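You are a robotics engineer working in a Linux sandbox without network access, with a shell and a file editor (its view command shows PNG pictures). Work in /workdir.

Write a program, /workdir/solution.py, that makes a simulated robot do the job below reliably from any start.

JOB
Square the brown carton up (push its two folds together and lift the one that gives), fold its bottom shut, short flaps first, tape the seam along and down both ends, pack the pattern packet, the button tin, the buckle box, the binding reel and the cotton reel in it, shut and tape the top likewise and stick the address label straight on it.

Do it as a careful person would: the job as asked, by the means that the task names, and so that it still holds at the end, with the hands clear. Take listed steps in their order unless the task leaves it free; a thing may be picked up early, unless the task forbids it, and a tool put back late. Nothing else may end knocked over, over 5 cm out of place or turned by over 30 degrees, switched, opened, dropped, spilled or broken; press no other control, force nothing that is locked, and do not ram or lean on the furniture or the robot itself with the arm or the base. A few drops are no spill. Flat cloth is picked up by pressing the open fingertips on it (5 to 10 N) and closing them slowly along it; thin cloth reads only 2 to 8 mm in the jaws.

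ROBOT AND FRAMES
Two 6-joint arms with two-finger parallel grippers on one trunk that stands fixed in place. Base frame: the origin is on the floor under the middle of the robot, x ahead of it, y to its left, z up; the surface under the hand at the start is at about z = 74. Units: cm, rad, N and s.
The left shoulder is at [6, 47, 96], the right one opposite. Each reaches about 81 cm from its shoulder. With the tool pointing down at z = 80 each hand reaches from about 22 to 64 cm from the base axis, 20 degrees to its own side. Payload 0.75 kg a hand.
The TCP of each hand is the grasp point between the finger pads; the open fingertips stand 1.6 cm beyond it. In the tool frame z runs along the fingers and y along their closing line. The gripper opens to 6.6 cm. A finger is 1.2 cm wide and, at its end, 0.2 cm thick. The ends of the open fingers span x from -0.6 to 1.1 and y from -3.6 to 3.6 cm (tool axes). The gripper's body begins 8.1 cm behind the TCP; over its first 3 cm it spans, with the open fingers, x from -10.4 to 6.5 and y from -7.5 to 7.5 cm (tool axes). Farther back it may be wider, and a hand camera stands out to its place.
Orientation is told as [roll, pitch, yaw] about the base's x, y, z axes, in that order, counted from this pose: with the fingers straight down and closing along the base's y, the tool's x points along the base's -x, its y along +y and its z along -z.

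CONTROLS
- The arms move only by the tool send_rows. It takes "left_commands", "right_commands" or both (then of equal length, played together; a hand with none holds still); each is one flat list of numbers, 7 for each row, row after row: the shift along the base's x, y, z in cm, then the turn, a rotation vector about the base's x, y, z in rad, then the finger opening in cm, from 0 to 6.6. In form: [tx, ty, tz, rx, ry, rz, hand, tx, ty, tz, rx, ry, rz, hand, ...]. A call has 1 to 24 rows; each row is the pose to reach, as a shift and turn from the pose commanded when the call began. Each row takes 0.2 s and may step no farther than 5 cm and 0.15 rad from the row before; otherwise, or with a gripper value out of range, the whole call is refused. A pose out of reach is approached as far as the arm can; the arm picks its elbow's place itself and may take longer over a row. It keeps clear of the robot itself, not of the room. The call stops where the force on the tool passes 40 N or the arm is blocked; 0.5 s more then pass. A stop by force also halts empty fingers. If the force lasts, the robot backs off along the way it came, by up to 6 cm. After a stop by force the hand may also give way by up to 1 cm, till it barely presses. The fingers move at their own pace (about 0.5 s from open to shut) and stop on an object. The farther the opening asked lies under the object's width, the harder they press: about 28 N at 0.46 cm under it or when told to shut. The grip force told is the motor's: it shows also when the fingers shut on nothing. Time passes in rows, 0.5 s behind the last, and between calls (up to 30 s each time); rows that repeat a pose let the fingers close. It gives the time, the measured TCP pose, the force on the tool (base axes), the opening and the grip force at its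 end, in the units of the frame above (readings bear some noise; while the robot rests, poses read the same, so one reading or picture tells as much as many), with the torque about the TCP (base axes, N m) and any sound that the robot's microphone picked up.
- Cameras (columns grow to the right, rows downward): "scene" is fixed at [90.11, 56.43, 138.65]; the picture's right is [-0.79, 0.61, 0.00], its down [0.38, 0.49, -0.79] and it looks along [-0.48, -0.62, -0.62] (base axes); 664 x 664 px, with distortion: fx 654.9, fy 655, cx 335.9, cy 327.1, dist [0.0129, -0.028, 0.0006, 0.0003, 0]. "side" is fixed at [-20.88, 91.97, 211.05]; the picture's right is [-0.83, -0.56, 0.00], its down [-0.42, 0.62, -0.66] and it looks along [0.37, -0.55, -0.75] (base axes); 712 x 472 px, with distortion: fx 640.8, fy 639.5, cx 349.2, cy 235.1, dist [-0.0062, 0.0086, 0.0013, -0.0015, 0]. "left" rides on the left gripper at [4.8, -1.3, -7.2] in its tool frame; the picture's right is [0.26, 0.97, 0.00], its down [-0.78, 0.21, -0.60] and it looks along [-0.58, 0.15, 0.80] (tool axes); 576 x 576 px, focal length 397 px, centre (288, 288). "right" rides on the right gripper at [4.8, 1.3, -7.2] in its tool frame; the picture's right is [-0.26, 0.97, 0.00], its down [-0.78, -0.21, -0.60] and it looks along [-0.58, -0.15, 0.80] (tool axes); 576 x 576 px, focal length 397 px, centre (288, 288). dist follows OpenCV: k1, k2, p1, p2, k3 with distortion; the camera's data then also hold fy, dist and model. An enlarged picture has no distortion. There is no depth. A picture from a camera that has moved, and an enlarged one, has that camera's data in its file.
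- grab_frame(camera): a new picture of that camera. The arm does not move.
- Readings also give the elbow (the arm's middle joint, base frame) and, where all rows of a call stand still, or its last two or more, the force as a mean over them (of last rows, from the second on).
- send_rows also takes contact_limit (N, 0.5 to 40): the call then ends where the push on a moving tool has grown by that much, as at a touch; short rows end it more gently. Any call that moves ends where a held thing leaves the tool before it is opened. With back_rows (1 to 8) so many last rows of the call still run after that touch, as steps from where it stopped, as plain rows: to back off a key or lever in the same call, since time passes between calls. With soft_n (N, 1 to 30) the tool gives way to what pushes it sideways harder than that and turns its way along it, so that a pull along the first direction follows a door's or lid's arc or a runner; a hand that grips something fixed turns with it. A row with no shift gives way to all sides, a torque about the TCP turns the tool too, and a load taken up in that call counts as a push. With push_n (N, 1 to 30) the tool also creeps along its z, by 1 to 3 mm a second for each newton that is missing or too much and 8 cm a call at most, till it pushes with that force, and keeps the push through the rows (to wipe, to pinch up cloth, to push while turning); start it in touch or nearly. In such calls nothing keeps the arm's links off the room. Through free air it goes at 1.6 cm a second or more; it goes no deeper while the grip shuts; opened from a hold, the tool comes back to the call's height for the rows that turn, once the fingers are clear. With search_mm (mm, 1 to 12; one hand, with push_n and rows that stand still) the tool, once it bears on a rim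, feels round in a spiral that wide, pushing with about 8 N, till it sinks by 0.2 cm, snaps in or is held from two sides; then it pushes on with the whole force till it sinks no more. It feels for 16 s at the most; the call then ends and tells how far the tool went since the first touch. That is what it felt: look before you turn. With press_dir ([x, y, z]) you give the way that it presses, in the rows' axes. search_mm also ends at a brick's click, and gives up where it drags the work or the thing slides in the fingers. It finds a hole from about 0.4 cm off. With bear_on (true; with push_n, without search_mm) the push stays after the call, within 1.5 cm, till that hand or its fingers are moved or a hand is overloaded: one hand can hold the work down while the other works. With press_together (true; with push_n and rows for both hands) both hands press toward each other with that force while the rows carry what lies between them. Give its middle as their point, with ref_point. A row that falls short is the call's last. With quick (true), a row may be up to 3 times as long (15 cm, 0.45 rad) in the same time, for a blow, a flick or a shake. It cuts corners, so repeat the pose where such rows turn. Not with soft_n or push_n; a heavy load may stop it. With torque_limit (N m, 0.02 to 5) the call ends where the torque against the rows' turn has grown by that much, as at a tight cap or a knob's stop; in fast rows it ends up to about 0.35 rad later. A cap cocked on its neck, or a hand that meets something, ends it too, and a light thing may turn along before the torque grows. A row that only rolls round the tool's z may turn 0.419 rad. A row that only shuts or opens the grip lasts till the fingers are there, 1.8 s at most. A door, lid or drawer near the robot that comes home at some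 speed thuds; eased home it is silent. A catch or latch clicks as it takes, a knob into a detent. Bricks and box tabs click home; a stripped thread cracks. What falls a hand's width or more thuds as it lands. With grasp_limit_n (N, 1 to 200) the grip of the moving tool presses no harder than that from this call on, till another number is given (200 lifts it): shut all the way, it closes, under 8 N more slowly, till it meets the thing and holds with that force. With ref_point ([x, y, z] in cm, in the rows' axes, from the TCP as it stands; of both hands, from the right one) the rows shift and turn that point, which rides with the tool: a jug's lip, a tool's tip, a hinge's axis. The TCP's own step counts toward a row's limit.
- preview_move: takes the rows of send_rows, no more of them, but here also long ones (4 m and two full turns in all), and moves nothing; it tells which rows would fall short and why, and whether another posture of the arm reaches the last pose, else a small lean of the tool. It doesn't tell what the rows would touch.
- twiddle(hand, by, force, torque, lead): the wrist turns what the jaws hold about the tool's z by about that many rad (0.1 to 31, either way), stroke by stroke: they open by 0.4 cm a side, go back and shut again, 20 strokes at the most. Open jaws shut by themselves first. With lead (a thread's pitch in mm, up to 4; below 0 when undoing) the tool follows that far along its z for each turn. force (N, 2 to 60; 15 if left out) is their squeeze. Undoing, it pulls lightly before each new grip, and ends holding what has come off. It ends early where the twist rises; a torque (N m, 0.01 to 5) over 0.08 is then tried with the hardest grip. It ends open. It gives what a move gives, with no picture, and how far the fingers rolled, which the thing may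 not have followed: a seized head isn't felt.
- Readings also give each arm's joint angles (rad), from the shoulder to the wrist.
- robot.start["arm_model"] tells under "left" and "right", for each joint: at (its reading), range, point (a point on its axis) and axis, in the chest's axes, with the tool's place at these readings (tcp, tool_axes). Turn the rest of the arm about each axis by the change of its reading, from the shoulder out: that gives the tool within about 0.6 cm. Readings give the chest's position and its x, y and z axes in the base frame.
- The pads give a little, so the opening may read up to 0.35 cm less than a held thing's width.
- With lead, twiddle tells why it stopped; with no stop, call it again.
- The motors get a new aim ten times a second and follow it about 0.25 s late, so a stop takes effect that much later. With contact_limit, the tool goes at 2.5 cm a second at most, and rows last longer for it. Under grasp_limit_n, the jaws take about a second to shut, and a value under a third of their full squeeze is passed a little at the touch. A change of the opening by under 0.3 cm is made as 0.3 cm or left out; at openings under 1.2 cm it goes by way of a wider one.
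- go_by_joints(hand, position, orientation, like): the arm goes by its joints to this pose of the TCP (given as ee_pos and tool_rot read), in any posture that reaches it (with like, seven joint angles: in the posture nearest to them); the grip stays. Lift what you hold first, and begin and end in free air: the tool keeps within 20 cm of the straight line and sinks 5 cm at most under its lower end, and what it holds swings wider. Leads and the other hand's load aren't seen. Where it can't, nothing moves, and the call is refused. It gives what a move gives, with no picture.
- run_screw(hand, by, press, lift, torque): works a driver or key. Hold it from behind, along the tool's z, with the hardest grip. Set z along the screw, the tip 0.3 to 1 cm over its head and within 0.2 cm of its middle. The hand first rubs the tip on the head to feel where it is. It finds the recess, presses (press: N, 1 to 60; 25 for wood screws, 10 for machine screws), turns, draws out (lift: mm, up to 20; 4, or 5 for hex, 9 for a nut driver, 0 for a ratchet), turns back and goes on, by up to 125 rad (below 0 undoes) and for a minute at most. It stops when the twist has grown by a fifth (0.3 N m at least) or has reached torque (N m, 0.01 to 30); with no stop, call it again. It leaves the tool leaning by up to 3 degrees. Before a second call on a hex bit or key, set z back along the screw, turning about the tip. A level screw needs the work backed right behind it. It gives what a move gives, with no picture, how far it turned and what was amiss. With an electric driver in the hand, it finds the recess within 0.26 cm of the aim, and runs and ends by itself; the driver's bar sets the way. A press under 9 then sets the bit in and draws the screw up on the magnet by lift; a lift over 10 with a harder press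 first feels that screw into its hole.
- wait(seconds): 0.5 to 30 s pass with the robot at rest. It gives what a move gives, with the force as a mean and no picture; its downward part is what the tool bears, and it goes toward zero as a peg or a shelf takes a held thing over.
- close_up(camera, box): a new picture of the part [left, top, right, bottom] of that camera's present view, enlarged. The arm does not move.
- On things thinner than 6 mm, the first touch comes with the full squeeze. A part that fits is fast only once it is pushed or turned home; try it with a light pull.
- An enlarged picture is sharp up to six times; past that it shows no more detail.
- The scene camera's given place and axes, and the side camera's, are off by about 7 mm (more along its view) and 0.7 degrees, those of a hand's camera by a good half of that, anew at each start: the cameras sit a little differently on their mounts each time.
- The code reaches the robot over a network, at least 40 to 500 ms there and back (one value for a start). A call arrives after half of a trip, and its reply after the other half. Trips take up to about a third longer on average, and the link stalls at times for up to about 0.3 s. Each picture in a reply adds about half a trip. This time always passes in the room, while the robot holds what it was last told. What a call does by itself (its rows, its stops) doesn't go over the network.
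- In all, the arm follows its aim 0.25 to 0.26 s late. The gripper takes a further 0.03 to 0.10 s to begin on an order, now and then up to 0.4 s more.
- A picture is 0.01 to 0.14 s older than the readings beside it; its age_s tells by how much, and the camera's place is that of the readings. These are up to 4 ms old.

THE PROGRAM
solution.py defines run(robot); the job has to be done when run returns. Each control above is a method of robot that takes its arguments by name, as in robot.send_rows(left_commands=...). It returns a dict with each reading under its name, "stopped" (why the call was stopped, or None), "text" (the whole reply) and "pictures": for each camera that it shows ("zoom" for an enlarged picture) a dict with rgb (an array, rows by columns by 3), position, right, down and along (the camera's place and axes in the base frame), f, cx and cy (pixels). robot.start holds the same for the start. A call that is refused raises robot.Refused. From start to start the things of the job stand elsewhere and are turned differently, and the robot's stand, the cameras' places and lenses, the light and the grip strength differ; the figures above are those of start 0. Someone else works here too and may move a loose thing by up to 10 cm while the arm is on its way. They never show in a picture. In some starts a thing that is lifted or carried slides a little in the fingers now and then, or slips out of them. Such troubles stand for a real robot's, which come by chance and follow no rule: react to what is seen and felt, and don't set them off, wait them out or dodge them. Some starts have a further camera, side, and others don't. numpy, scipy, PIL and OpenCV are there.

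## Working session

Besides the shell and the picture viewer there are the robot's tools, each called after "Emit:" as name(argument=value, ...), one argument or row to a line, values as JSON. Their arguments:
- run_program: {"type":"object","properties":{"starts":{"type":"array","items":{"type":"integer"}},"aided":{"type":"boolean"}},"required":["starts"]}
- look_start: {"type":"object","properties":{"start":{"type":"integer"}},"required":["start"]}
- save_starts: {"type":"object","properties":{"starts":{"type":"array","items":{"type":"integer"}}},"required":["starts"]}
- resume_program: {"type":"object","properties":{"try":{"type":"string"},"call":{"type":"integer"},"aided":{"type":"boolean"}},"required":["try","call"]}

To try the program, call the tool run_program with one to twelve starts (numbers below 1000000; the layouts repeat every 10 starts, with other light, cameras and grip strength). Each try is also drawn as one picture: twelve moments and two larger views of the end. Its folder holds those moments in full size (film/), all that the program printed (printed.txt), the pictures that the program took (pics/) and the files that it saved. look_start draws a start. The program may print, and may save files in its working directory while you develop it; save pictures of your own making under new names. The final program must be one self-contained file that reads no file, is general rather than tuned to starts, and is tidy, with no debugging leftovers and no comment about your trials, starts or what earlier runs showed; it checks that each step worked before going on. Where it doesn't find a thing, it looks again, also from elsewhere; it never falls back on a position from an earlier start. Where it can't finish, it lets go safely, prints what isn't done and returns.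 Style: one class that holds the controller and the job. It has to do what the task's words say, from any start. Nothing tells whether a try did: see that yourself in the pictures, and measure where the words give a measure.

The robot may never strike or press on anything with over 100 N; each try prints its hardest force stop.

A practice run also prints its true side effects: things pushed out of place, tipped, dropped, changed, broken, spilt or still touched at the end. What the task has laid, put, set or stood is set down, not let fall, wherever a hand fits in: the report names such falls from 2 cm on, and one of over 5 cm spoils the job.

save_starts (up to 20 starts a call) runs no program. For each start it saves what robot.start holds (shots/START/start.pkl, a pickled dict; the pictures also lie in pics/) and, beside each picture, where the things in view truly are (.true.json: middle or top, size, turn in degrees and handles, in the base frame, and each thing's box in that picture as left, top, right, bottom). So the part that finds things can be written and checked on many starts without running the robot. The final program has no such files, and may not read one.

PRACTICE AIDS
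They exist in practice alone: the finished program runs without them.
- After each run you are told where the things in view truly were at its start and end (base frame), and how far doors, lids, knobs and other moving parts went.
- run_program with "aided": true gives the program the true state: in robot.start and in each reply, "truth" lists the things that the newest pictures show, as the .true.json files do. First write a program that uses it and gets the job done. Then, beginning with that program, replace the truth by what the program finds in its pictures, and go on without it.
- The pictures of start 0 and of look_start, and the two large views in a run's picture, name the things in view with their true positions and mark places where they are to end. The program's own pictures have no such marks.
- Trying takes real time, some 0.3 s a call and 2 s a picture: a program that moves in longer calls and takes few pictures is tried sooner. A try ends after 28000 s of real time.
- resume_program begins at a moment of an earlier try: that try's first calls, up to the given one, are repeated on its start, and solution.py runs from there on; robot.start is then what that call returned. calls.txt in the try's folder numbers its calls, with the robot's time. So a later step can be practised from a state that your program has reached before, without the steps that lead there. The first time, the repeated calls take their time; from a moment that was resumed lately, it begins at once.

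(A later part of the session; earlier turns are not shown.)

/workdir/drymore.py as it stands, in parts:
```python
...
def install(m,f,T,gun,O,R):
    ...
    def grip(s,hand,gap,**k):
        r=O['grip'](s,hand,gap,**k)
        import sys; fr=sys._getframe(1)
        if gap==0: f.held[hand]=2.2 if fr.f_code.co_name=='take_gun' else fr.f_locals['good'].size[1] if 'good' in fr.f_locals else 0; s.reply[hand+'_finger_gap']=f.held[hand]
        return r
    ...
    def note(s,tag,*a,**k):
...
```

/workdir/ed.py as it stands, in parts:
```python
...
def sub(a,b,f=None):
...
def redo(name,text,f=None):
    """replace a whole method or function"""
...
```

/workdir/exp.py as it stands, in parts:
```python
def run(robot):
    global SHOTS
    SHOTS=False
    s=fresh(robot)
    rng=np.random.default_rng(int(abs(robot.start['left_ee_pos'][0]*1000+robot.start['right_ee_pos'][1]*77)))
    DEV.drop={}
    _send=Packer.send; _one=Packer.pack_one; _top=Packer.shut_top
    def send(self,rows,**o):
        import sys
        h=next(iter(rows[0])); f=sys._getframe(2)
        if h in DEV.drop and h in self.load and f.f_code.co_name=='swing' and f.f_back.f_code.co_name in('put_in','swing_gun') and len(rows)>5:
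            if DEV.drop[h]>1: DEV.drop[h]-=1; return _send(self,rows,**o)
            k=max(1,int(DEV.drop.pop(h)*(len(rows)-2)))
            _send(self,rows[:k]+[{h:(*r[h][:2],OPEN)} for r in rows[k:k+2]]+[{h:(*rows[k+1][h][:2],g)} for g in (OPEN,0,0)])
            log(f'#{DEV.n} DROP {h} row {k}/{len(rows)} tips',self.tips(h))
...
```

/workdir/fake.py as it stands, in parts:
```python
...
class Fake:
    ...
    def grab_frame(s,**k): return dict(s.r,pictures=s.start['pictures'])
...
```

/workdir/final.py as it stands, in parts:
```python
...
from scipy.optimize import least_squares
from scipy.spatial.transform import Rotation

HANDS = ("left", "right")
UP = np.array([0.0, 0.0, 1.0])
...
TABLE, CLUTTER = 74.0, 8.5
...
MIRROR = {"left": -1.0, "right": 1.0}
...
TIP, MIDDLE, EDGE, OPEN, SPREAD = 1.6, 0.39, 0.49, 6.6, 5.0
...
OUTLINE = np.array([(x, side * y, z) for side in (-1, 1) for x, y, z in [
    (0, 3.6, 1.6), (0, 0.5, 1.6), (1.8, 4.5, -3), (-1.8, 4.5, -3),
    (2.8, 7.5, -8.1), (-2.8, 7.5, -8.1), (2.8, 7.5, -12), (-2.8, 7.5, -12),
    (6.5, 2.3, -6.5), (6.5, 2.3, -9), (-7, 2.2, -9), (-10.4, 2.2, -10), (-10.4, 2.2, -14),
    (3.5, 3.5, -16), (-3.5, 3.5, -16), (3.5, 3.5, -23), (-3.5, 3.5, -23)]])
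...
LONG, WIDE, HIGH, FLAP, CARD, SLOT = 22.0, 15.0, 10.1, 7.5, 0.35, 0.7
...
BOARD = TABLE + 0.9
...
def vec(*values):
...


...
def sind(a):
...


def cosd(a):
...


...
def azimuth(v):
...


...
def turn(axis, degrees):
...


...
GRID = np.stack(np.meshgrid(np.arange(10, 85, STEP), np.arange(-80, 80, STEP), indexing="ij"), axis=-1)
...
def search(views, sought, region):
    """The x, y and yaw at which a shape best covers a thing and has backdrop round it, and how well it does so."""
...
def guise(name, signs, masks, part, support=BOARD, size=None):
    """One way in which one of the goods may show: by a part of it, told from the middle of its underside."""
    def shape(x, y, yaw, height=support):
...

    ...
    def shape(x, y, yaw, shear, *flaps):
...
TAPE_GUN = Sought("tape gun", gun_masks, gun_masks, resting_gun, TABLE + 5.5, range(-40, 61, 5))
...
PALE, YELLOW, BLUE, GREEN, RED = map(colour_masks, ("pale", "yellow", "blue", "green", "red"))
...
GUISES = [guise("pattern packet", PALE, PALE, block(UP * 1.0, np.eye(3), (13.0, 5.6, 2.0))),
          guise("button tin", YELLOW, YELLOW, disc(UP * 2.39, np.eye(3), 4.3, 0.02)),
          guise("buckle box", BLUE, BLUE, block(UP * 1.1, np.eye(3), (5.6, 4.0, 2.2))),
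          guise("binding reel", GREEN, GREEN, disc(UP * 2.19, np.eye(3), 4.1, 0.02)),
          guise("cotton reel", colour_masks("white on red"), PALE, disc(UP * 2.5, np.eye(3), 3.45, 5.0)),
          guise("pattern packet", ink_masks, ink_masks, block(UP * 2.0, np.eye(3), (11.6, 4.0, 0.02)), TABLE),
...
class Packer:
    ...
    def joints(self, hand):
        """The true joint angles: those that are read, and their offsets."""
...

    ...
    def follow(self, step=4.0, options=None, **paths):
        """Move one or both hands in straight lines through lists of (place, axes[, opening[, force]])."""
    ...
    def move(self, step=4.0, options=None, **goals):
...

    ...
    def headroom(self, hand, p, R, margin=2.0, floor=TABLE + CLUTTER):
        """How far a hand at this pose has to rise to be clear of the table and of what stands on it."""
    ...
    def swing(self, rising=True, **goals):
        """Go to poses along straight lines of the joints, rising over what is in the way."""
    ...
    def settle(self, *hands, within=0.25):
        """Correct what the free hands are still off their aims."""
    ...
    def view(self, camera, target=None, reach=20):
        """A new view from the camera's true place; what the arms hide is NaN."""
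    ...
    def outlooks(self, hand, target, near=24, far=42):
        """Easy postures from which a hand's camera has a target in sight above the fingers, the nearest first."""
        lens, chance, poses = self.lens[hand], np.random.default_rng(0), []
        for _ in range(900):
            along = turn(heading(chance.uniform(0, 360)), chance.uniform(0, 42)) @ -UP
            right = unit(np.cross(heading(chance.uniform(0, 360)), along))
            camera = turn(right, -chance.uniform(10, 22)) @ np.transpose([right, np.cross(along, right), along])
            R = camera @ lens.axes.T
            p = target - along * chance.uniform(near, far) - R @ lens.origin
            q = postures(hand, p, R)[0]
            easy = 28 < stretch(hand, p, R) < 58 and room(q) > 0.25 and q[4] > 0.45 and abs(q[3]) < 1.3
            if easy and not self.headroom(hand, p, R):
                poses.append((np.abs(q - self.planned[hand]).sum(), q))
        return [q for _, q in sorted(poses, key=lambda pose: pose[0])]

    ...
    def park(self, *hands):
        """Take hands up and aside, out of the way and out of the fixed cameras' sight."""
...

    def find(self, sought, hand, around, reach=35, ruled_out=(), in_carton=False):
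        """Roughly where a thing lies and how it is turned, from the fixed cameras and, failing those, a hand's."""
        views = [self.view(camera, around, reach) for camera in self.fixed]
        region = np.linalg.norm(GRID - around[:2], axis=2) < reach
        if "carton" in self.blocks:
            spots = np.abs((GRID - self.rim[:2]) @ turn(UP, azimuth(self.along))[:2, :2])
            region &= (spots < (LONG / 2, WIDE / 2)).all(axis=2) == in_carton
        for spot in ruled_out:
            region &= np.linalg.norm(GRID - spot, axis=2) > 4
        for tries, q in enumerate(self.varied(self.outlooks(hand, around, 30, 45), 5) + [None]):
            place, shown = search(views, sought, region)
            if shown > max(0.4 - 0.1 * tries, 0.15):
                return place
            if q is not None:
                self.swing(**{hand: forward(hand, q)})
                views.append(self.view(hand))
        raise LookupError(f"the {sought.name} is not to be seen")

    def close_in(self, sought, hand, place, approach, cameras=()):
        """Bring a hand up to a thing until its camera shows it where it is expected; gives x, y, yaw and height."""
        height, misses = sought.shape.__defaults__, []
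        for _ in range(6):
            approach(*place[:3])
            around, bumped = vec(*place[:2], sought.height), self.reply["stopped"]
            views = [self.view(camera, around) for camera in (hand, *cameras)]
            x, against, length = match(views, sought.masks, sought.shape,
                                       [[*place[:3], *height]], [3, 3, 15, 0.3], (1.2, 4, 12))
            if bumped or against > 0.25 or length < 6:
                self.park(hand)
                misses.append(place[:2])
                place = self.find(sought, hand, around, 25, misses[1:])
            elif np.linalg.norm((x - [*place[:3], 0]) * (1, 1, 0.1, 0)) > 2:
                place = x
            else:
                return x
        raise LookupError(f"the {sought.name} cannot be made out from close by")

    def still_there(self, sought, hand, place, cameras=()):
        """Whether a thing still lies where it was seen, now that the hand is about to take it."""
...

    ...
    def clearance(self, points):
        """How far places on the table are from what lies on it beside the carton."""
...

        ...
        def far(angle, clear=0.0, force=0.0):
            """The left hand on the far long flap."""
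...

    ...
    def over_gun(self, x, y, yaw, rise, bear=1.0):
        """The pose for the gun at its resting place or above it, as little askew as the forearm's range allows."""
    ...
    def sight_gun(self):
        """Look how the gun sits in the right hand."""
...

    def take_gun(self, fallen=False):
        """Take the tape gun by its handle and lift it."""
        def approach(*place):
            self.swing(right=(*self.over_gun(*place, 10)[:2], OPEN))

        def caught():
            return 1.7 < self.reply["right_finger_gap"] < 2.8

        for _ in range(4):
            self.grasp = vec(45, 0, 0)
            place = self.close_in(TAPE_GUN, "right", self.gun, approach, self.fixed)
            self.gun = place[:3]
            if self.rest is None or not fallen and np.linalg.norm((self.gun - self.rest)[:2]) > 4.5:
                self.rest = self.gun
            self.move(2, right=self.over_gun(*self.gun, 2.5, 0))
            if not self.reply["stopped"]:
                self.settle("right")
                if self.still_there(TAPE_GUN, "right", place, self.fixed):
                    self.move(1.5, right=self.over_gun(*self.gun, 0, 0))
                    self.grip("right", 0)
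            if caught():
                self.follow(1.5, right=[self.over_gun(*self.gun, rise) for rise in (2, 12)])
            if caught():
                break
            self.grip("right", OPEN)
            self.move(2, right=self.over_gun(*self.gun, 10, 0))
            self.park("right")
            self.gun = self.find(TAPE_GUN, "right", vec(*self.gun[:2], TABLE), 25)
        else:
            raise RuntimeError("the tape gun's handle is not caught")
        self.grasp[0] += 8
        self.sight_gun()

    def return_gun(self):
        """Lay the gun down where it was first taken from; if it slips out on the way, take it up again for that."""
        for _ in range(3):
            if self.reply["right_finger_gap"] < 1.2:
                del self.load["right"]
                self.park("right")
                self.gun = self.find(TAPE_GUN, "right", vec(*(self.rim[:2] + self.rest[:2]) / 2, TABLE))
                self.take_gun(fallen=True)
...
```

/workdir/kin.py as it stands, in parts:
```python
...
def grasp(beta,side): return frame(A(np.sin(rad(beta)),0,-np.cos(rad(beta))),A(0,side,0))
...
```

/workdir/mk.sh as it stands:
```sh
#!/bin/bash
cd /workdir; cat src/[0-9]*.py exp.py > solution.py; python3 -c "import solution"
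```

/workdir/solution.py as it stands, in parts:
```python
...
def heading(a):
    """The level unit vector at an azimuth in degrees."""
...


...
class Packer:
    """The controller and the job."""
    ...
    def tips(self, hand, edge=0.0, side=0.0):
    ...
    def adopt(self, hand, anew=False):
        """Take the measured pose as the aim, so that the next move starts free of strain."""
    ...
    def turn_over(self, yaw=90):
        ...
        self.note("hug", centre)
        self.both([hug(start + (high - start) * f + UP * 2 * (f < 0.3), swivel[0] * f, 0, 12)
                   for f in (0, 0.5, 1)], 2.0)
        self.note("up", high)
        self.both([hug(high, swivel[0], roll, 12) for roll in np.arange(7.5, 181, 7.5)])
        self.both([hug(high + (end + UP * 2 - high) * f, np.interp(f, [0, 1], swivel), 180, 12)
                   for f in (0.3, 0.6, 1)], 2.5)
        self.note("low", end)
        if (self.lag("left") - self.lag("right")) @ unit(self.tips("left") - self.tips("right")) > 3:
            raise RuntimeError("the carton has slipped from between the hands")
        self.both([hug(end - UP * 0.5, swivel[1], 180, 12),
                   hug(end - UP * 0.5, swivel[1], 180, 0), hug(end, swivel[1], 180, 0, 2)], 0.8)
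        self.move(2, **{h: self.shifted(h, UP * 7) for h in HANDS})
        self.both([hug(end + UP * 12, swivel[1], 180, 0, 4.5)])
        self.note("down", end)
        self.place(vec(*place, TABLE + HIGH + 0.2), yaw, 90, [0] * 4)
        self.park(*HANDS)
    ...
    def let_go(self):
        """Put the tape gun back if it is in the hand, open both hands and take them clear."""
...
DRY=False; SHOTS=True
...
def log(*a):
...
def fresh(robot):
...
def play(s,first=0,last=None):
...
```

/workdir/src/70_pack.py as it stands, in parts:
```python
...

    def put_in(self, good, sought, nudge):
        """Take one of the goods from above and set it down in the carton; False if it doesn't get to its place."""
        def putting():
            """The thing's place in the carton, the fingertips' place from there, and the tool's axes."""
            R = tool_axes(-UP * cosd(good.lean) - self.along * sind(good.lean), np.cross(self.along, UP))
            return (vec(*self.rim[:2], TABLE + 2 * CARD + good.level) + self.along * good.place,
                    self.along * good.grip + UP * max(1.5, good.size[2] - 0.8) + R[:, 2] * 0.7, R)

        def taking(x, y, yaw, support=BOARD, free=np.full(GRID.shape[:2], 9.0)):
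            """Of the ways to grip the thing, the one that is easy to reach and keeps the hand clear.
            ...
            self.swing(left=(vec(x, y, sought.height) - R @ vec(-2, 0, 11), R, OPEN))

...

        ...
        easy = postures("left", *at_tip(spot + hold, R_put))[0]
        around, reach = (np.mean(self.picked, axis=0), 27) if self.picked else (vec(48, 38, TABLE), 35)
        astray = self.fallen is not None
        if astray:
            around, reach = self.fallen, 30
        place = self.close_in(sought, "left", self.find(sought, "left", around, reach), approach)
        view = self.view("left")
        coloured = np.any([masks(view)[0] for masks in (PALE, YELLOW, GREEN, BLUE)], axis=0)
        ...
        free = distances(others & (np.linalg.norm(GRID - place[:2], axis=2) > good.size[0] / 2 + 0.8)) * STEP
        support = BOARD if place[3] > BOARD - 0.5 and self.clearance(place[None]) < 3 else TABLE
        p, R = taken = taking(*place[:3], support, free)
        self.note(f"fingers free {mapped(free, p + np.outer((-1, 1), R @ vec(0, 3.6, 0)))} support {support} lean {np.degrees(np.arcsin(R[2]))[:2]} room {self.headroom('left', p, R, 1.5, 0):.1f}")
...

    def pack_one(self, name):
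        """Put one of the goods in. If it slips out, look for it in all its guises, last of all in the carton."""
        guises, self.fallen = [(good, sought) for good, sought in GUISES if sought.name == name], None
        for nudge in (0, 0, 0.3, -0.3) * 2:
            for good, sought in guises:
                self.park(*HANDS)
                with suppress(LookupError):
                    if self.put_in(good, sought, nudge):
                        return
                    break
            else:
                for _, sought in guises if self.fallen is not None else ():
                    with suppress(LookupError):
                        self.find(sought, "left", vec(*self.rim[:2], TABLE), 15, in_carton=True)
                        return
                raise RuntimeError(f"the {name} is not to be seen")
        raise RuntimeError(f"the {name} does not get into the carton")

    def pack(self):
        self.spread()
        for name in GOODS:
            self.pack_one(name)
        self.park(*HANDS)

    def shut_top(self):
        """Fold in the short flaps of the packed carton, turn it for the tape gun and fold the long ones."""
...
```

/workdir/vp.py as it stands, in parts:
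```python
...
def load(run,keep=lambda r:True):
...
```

```bash
cd /workdir && export PYTHONPATH=/workdir:$PYTHONPATH && cp -r src old/src077 && cat > /tmp/e.py <<'EOF'
from ed import *
sub('''    def find(self, sought, hand, around, reach=35, ruled_out=(), in_carton=False):
        """Roughly where a thing lies and how it is turned, from the fixed cameras and, failing those, a hand's."""
        views = [self.view(camera, around, reach) for camera in self.fixed]
        region = np.linalg.norm(GRID - around[:2], axis=2) < reach
        if "carton" in self.blocks:
            spots = np.abs((GRID - self.rim[:2]) @ turn(UP, azimuth(self.along))[:2, :2])
            region &= (spots < (LONG / 2, WIDE / 2)).all(axis=2) == in_carton
        for spot in ruled_out:
''','''    def region(self, sought, hand, around, reach, in_carton=False):
        """Where a thing may be: near a place, on the hand's side of the carton or in it, and a pale one on a board."""
        region = np.linalg.norm(GRID - around[:2], axis=2) < reach
        if "carton" in self.blocks:
            spots = np.abs((GRID - self.rim[:2]) @ turn(UP, azimuth(self.along))[:2, :2])
            region &= (spots < (LONG / 2, WIDE / 2)).all(axis=2) == in_carton
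            region &= (GRID[..., 1] - self.rim[1]) * MIRROR[hand] < LONG / 2 + 3
        return region & (self.free < 7) if sought.signs is PALE and not in_carton else region

    def find(self, sought, hand, around, reach=35, ruled_out=(), in_carton=False):
        """Roughly where a thing lies and how it is turned, from the fixed cameras and, failing those, a hand's."""
        views = [self.view(camera, around, reach) for camera in self.fixed]
        region = self.region(sought, hand, around, reach, in_carton)
        for spot in ruled_out:
''')
sub('''        height, misses = sought.shape.__defaults__, []
''','''        height, misses = sought.shape.__defaults__, []
        least = max(6, 1.1 * np.ptp(sought.shape(0, 0, 0)[0], axis=0).max())
''')
sub('''            if bumped or against > 0.25 or length < 6:
''','''            if bumped or against > 0.25 or length < least:
''')
sub('''        lens, chance, poses = self.lens[hand], np.random.default_rng(0), []
''','''        lens, chance, poses = self.lens[hand], np.random.default_rng(0), []
        other = np.vstack([p + OUTLINE @ R.T for p, R in map(self.pose, set(HANDS) - {hand})])
''')
sub('''            if easy and not self.headroom(hand, p, R):
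''','''            if easy and not self.headroom(hand, p, R) and cdist(p + OUTLINE @ R.T, other).min() > 8:
''')
sub('''from scipy.spatial.transform import Rotation
''','''from scipy.spatial.distance import cdist
from scipy.spatial.transform import Rotation
''')
sub('''        support = BOARD if place[3] > BOARD - 0.5 and self.clearance(place[None]) < 3 else TABLE
''','''        support = TABLE if place[3] < BOARD - 0.5 or astray and self.clearance(place[None]) > 3 else BOARD
''')
sub('''        around, reach = (np.mean(self.picked, axis=0), 27) if self.picked else (vec(48, 38, TABLE), 35)
        astray = self.fallen is not None
        if astray:
            around, reach = self.fallen, 30
        place = self.close_in(sought, "left", self.find(sought, "left", around, reach), approach)
''','''        astray = self.fallen is not None
        place = self.close_in(sought, "left", self.find(sought, "left", *self.whereabouts()), approach)
''')
sub('''    def put_in(self, good, sought, nudge):
''','''    def whereabouts(self):
        """Round which place the next of the goods is looked for, and how far."""
        if self.fallen is not None:
            return self.fallen, 30
        return (np.mean(self.picked, axis=0), 27) if self.picked else (vec(48, 38, TABLE), 35)

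    def put_in(self, good, sought, nudge):
''')
redo('pack_one','''    def pack_one(self, name):
        """Put one of the goods in. If it slips out, look for it in all its guises, last of all in the carton."""
        def shown(sought):
            return search(views, sought, self.region(sought, "left", *self.whereabouts()))[1]

        guises, self.fallen = [(good, sought) for good, sought in GUISES if sought.name == name], None
        for tries, nudge in enumerate((0, 0, 0.3, -0.3) * 2):
            self.park(*HANDS)
            if tries and len(guises) > 1:
                views = [self.view(camera, *self.whereabouts()) for camera in self.fixed]
                guises.sort(key=lambda guise: -shown(guise[1]))
            for good, sought in guises:
                with suppress(LookupError):
                    if self.put_in(good, sought, nudge):
                        return
                    break
                self.park(*HANDS)
            else:
                for _, sought in guises if self.fallen is not None else ():
                    with suppress(LookupError):
                        self.find(sought, "left", vec(*self.rim[:2], TABLE), 15, in_carton=True)
                        return
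                raise RuntimeError(f"the {name} is not to be seen")
        raise RuntimeError(f"the {name} does not get into the carton")
''')
redo('take_gun','''    def take_gun(self, fallen=False):
        """Take the tape gun by its handle and lift it.

        Once disturbed it may lie close to the label feeder, so the hand then comes from behind and opens less."""
        def approach(*place):
            self.swing(right=(*self.over_gun(*place, 10)[:2], OPEN))

        def near(rise, back):
            x, y, yaw = self.gun
            return self.over_gun(x - back * cosd(yaw) * wary, y - back * sind(yaw) * wary, yaw, rise, 0)

        def caught():
            return 1.7 < self.reply["right_finger_gap"] < 2.8

        for tries in range(4):
            self.grasp, wary = vec(45, 0, 0), fallen or tries > 0
            place = self.close_in(TAPE_GUN, "right", self.gun, approach, self.fixed)
            self.gun = place[:3]
            if self.rest is None or not fallen and np.linalg.norm((self.gun - self.rest)[:2]) > 4.5:
                self.rest = self.gun
            if wary:
                self.move(2, right=(*near(7.5, 4)[:2], 4.4))
            self.move(2, right=near(2.5, 2.5))
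            if not self.reply["stopped"]:
                self.settle("right")
                if self.still_there(TAPE_GUN, "right", place, self.fixed):
                    self.move(1.5, right=near(0, 0))
                    self.grip("right", 0)
            self.note(f"gun gap {self.reply['right_finger_gap']} q {self.joints('right')}")
            if caught():
                self.follow(1.5, right=[self.over_gun(*self.gun, rise) for rise in (2, 12)])
                if caught():
                    break
                fallen = True
            self.grip("right", 4.4)
            self.move(2, right=self.over_gun(*self.gun, 10, 0))
            self.park("right")
            self.gun = self.find(TAPE_GUN, "right", vec(*self.gun[:2], TABLE), 25)
        else:
            raise RuntimeError("the tape gun's handle is not caught")
        self.grasp[0] += 8
        self.sight_gun()
''')
EOF
python3 /tmp/e.py && python3 fin.py && cat ed.py | head -30; cat drymore.py | head -40
```

```text
1887 lines; 0 over 120
import glob
def sub(a,b,f=None):
    fs=[g for g in ([f] if f else sorted(glob.glob('/workdir/src/*.py'))) if a in open(g).read()]
    assert len(fs)==1 and open(fs[0]).read().count(a)==1,(fs,[open(g).read().count(a) for g in fs],a)
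    s=open(fs[0]).read(); open(fs[0],'w').write(s.replace(a,b))
def redo(name,text,f=None):
    """replace a whole method or function"""
    import re
    for g in ([f] if f else sorted(glob.glob('/workdir/src/[0-8]*.py'))):
        s=open(g).read(); m=re.search(r'^(    @staticmethod\n)?( *)def %s\(.*\n((\2 .*)?\n)*'%name,s,re.M) if name else None
        if m and len(m.group(2))<=4:
            old=m.group(0); tail=old[len(old.rstrip('\n')):]
            open(g,'w').write(s[:m.start()]+(text.strip('\n')+tail if text.strip() else '')+s[m.end():]); return
    raise KeyError(name)
import numpy as np
def install(m,f,T,gun,O,R):
    P=m.Packer
    def find(s,sought,*a,**k):
        n=sought.name
        if n=='flat carton': return O['find'](s,sought,*a,**k)
        return gun if 'gun' in n else m.vec(*T[n]['centre'][:2],T[n]['yaw']+90*('label' in n))
    def match(views,masks,shape,guesses,spread,margins):
        return m._match(views,masks,shape,guesses,spread,margins) if masks is m.card_masks else (m.vec(*guesses[0]),0,100)
    def grip(s,hand,gap,**k):
        r=O['grip'](s,hand,gap,**k)
        import sys; fr=sys._getframe(1)
        if gap==0: f.held[hand]=2.2 if fr.f_code.co_name=='take_gun' else fr.f_locals['good'].size[1] if 'good' in fr.f_locals else 0; s.reply[hand+'_finger_gap']=f.held[hand]
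        return r
    import sys
    P.lag=lambda s,h:np.zeros(3) if sys._getframe(1).f_code.co_name in('fold_long','put_in') else O['lag'](s,h)
    f.held={}; P.find=find; m.match=match; P.grip=grip
    if not R: P.shows_tape=lambda s:True; m.stripe=lambda *a:(0,0); m.sampled=lambda v,im,p:np.zeros(p.shape[:2])
    if not R: P.view=lambda s,*a,**k: m.SimpleNamespace(light=np.ones((9,9)),red=np.ones((9,9)),yellow=np.ones((9,9)),f=400,origin=np.ones(3)*200); P.fixed=[]
    import sys
    def note(s,tag,*a,**k):
        if tag.startswith('fingers free'):
            L=sys._getframe(1).f_locals; Rr=L['R']; nominal=L['good'].lean
            got=np.degrees(np.arccos(-Rr[2,2]))
            if abs(got-abs(nominal))>1: f.tilts=getattr(f,'tilts',[])+[f"{L['sought'].name} {nominal}->{got:.0f} at {L['place'][:2].round()} room{s.headroom('left',L['p'],Rr,1.5,0):.0f}"]
    P.note=note
```

```bash
cd /workdir && export PYTHONPATH=/workdir:$PYTHONPATH && cat > /tmp/e.py <<'EOF'
from ed import *
sub('''            x, y, yaw = self.gun
            return self.over_gun(x - back * cosd(yaw) * wary, y - back * sind(yaw) * wary, yaw, rise, 0)
''','''            p, R, _, force = self.over_gun(*(self.gun - heading(self.gun[2]) * back * wary), rise, 0)
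            return p, R, 4.4 if wary else OPEN, force
''')
sub('''            if wary:
                self.move(2, right=(*near(7.5, 4)[:2], 4.4))
            self.move(2, right=near(2.5, 2.5))
''','''            self.follow(2, right=[near(7.5, 4)] * wary + [near(2.5, 2.5)])
''')
EOF
python3 /tmp/e.py && python3 fin.py && cat > exp.py <<'EOF'
def run(robot):
    global SHOTS
    SHOTS=False
    s=fresh(robot)
    seed=int(abs(robot.start['left_ee_pos'][0]*1000+robot.start['right_ee_pos'][1]*77)); rng=np.random.default_rng(seed)
    c=DEV.truth.get('pattern packet',{}).get('centre',[0])
    DEV.drop={}; DEV.gun=None if abs(c[0]-67.8)<0.3 and not DRY else int(rng.integers(6,10))
    _send=Packer.send; _one=Packer.pack_one
    def send(self,rows,**o):
        import sys
        h=next(iter(rows[0])); f=sys._getframe(2); k=0
        if h in DEV.drop and h in self.load and f.f_code.co_name=='swing' and f.f_back.f_code.co_name=='put_in' and len(rows)>5:
            k=max(1,int(DEV.drop.pop(h)*(len(rows)-2)))
        if DEV.gun and f.f_code.co_name=='follow' and f.f_back.f_code.co_name=='take_gun' and rows[0][h][2]==0:
            k,DEV.gun=min(DEV.gun,len(rows)-2),None
        if k:
            _send(self,rows[:k]+[{h:(*r[h][:2],OPEN)} for r in rows[k:k+2]]+[{h:(*rows[k+1][h][:2],g)} for g in (OPEN,0,0)])
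            log(f'#{DEV.n} DROP {h} row {k}/{len(rows)} tips',self.tips(h))
            if DRY: self.reply[h+'_finger_gap']=0
            self.lost.add(h)
            for x in HANDS: self.adopt(x,anew=True)
            return False
        return _send(self,rows,**o)
    def truth(self,name):
        if DRY: return
        for c in self.fixed:
            self.robot.grab_frame(camera=c)
            t=next((t for n,t in DEV.truth.items() if name in n),None)
            if t: return log('  TRUTH',name,t.get('centre'),'tilt',t.get('tilt'),'yaw',t.get('yaw'))
    def one(self,name):
        drop=rng.random()<(0.9 if 'packet' in name else 0.6 if 'cotton' in name else 0); f=rng.uniform(0.1,0.55)
        if drop: DEV.drop['left']=f
        try: _one(self,name)
        except Exception as why:
            log('TROUBLE',name,repr(why)[:200],[f'{f.name}:{f.lineno}' for f in traceback.extract_tb(why.__traceback__)][1:]); self.load.pop('left',None); self.let_go()
        DEV.drop.clear()
        if drop: truth(self,name)
    Packer.send=send; Packer.pack_one=one
    play(s,0,6)
    Packer.send=_send; Packer.pack_one=_one
EOF
./mk.sh && sed -i 's/self.tips("right")) > 3:/self.tips("right")) > 30:/; s/^            if tries and len(guises) > 1:/            if 0:/' solution.py && for i in 0 1 2 3 4 5 6 7 8 9; do timeout 500 python3 dry.py q $i 2>&1 | grep -v 'fold_long\|spread\|put_in\|tilts\|approach.* l:' ; grep 'DROP right\|TROUBLE\|gun gap' log.txt | head -5; done; ./mk.sh
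```

```text
1885 lines; 0 over 120
start 0
  calls 249 time 518
#67 DROP right row 7/9 tips [ 43.5 -42.2  90.7]
start 1
  calls 254 time 525
#72 DROP right row 7/9 tips [ 45.3 -39.9  90.9]
start 2
  calls 254 time 539
#72 DROP right row 7/9 tips [ 37.1 -28.8  90.4]
start 3
  calls 251 time 542
#72 DROP right row 7/9 tips [ 41.3 -35.   90.7]
start 4
  calls 242 time 510
#72 DROP right row 6/9 tips [ 43.3 -35.8  89.3]
start 5
  call 25 fold_short:1180  HANDS 1.5 apart
  calls 237 time 495
#67 DROP right row 7/9 tips [ 45.2 -28.8  91. ]
start 6
  calls 254 time 538
#72 DROP right row 7/9 tips [ 47.8 -30.9  91.2]
start 7
  calls 255 time 532
#72 DROP right row 7/9 tips [ 40.7 -37.3  90.6]
start 8
  calls 242 time 510
#72 DROP right row 6/9 tips [ 40.6 -28.8  89.2]
start 9
  calls 255 time 531
#73 DROP right row 6/9 tips [ 40.2 -44.6  89. ]
```

```bash
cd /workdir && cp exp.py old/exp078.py
```

```text
(no output)
```

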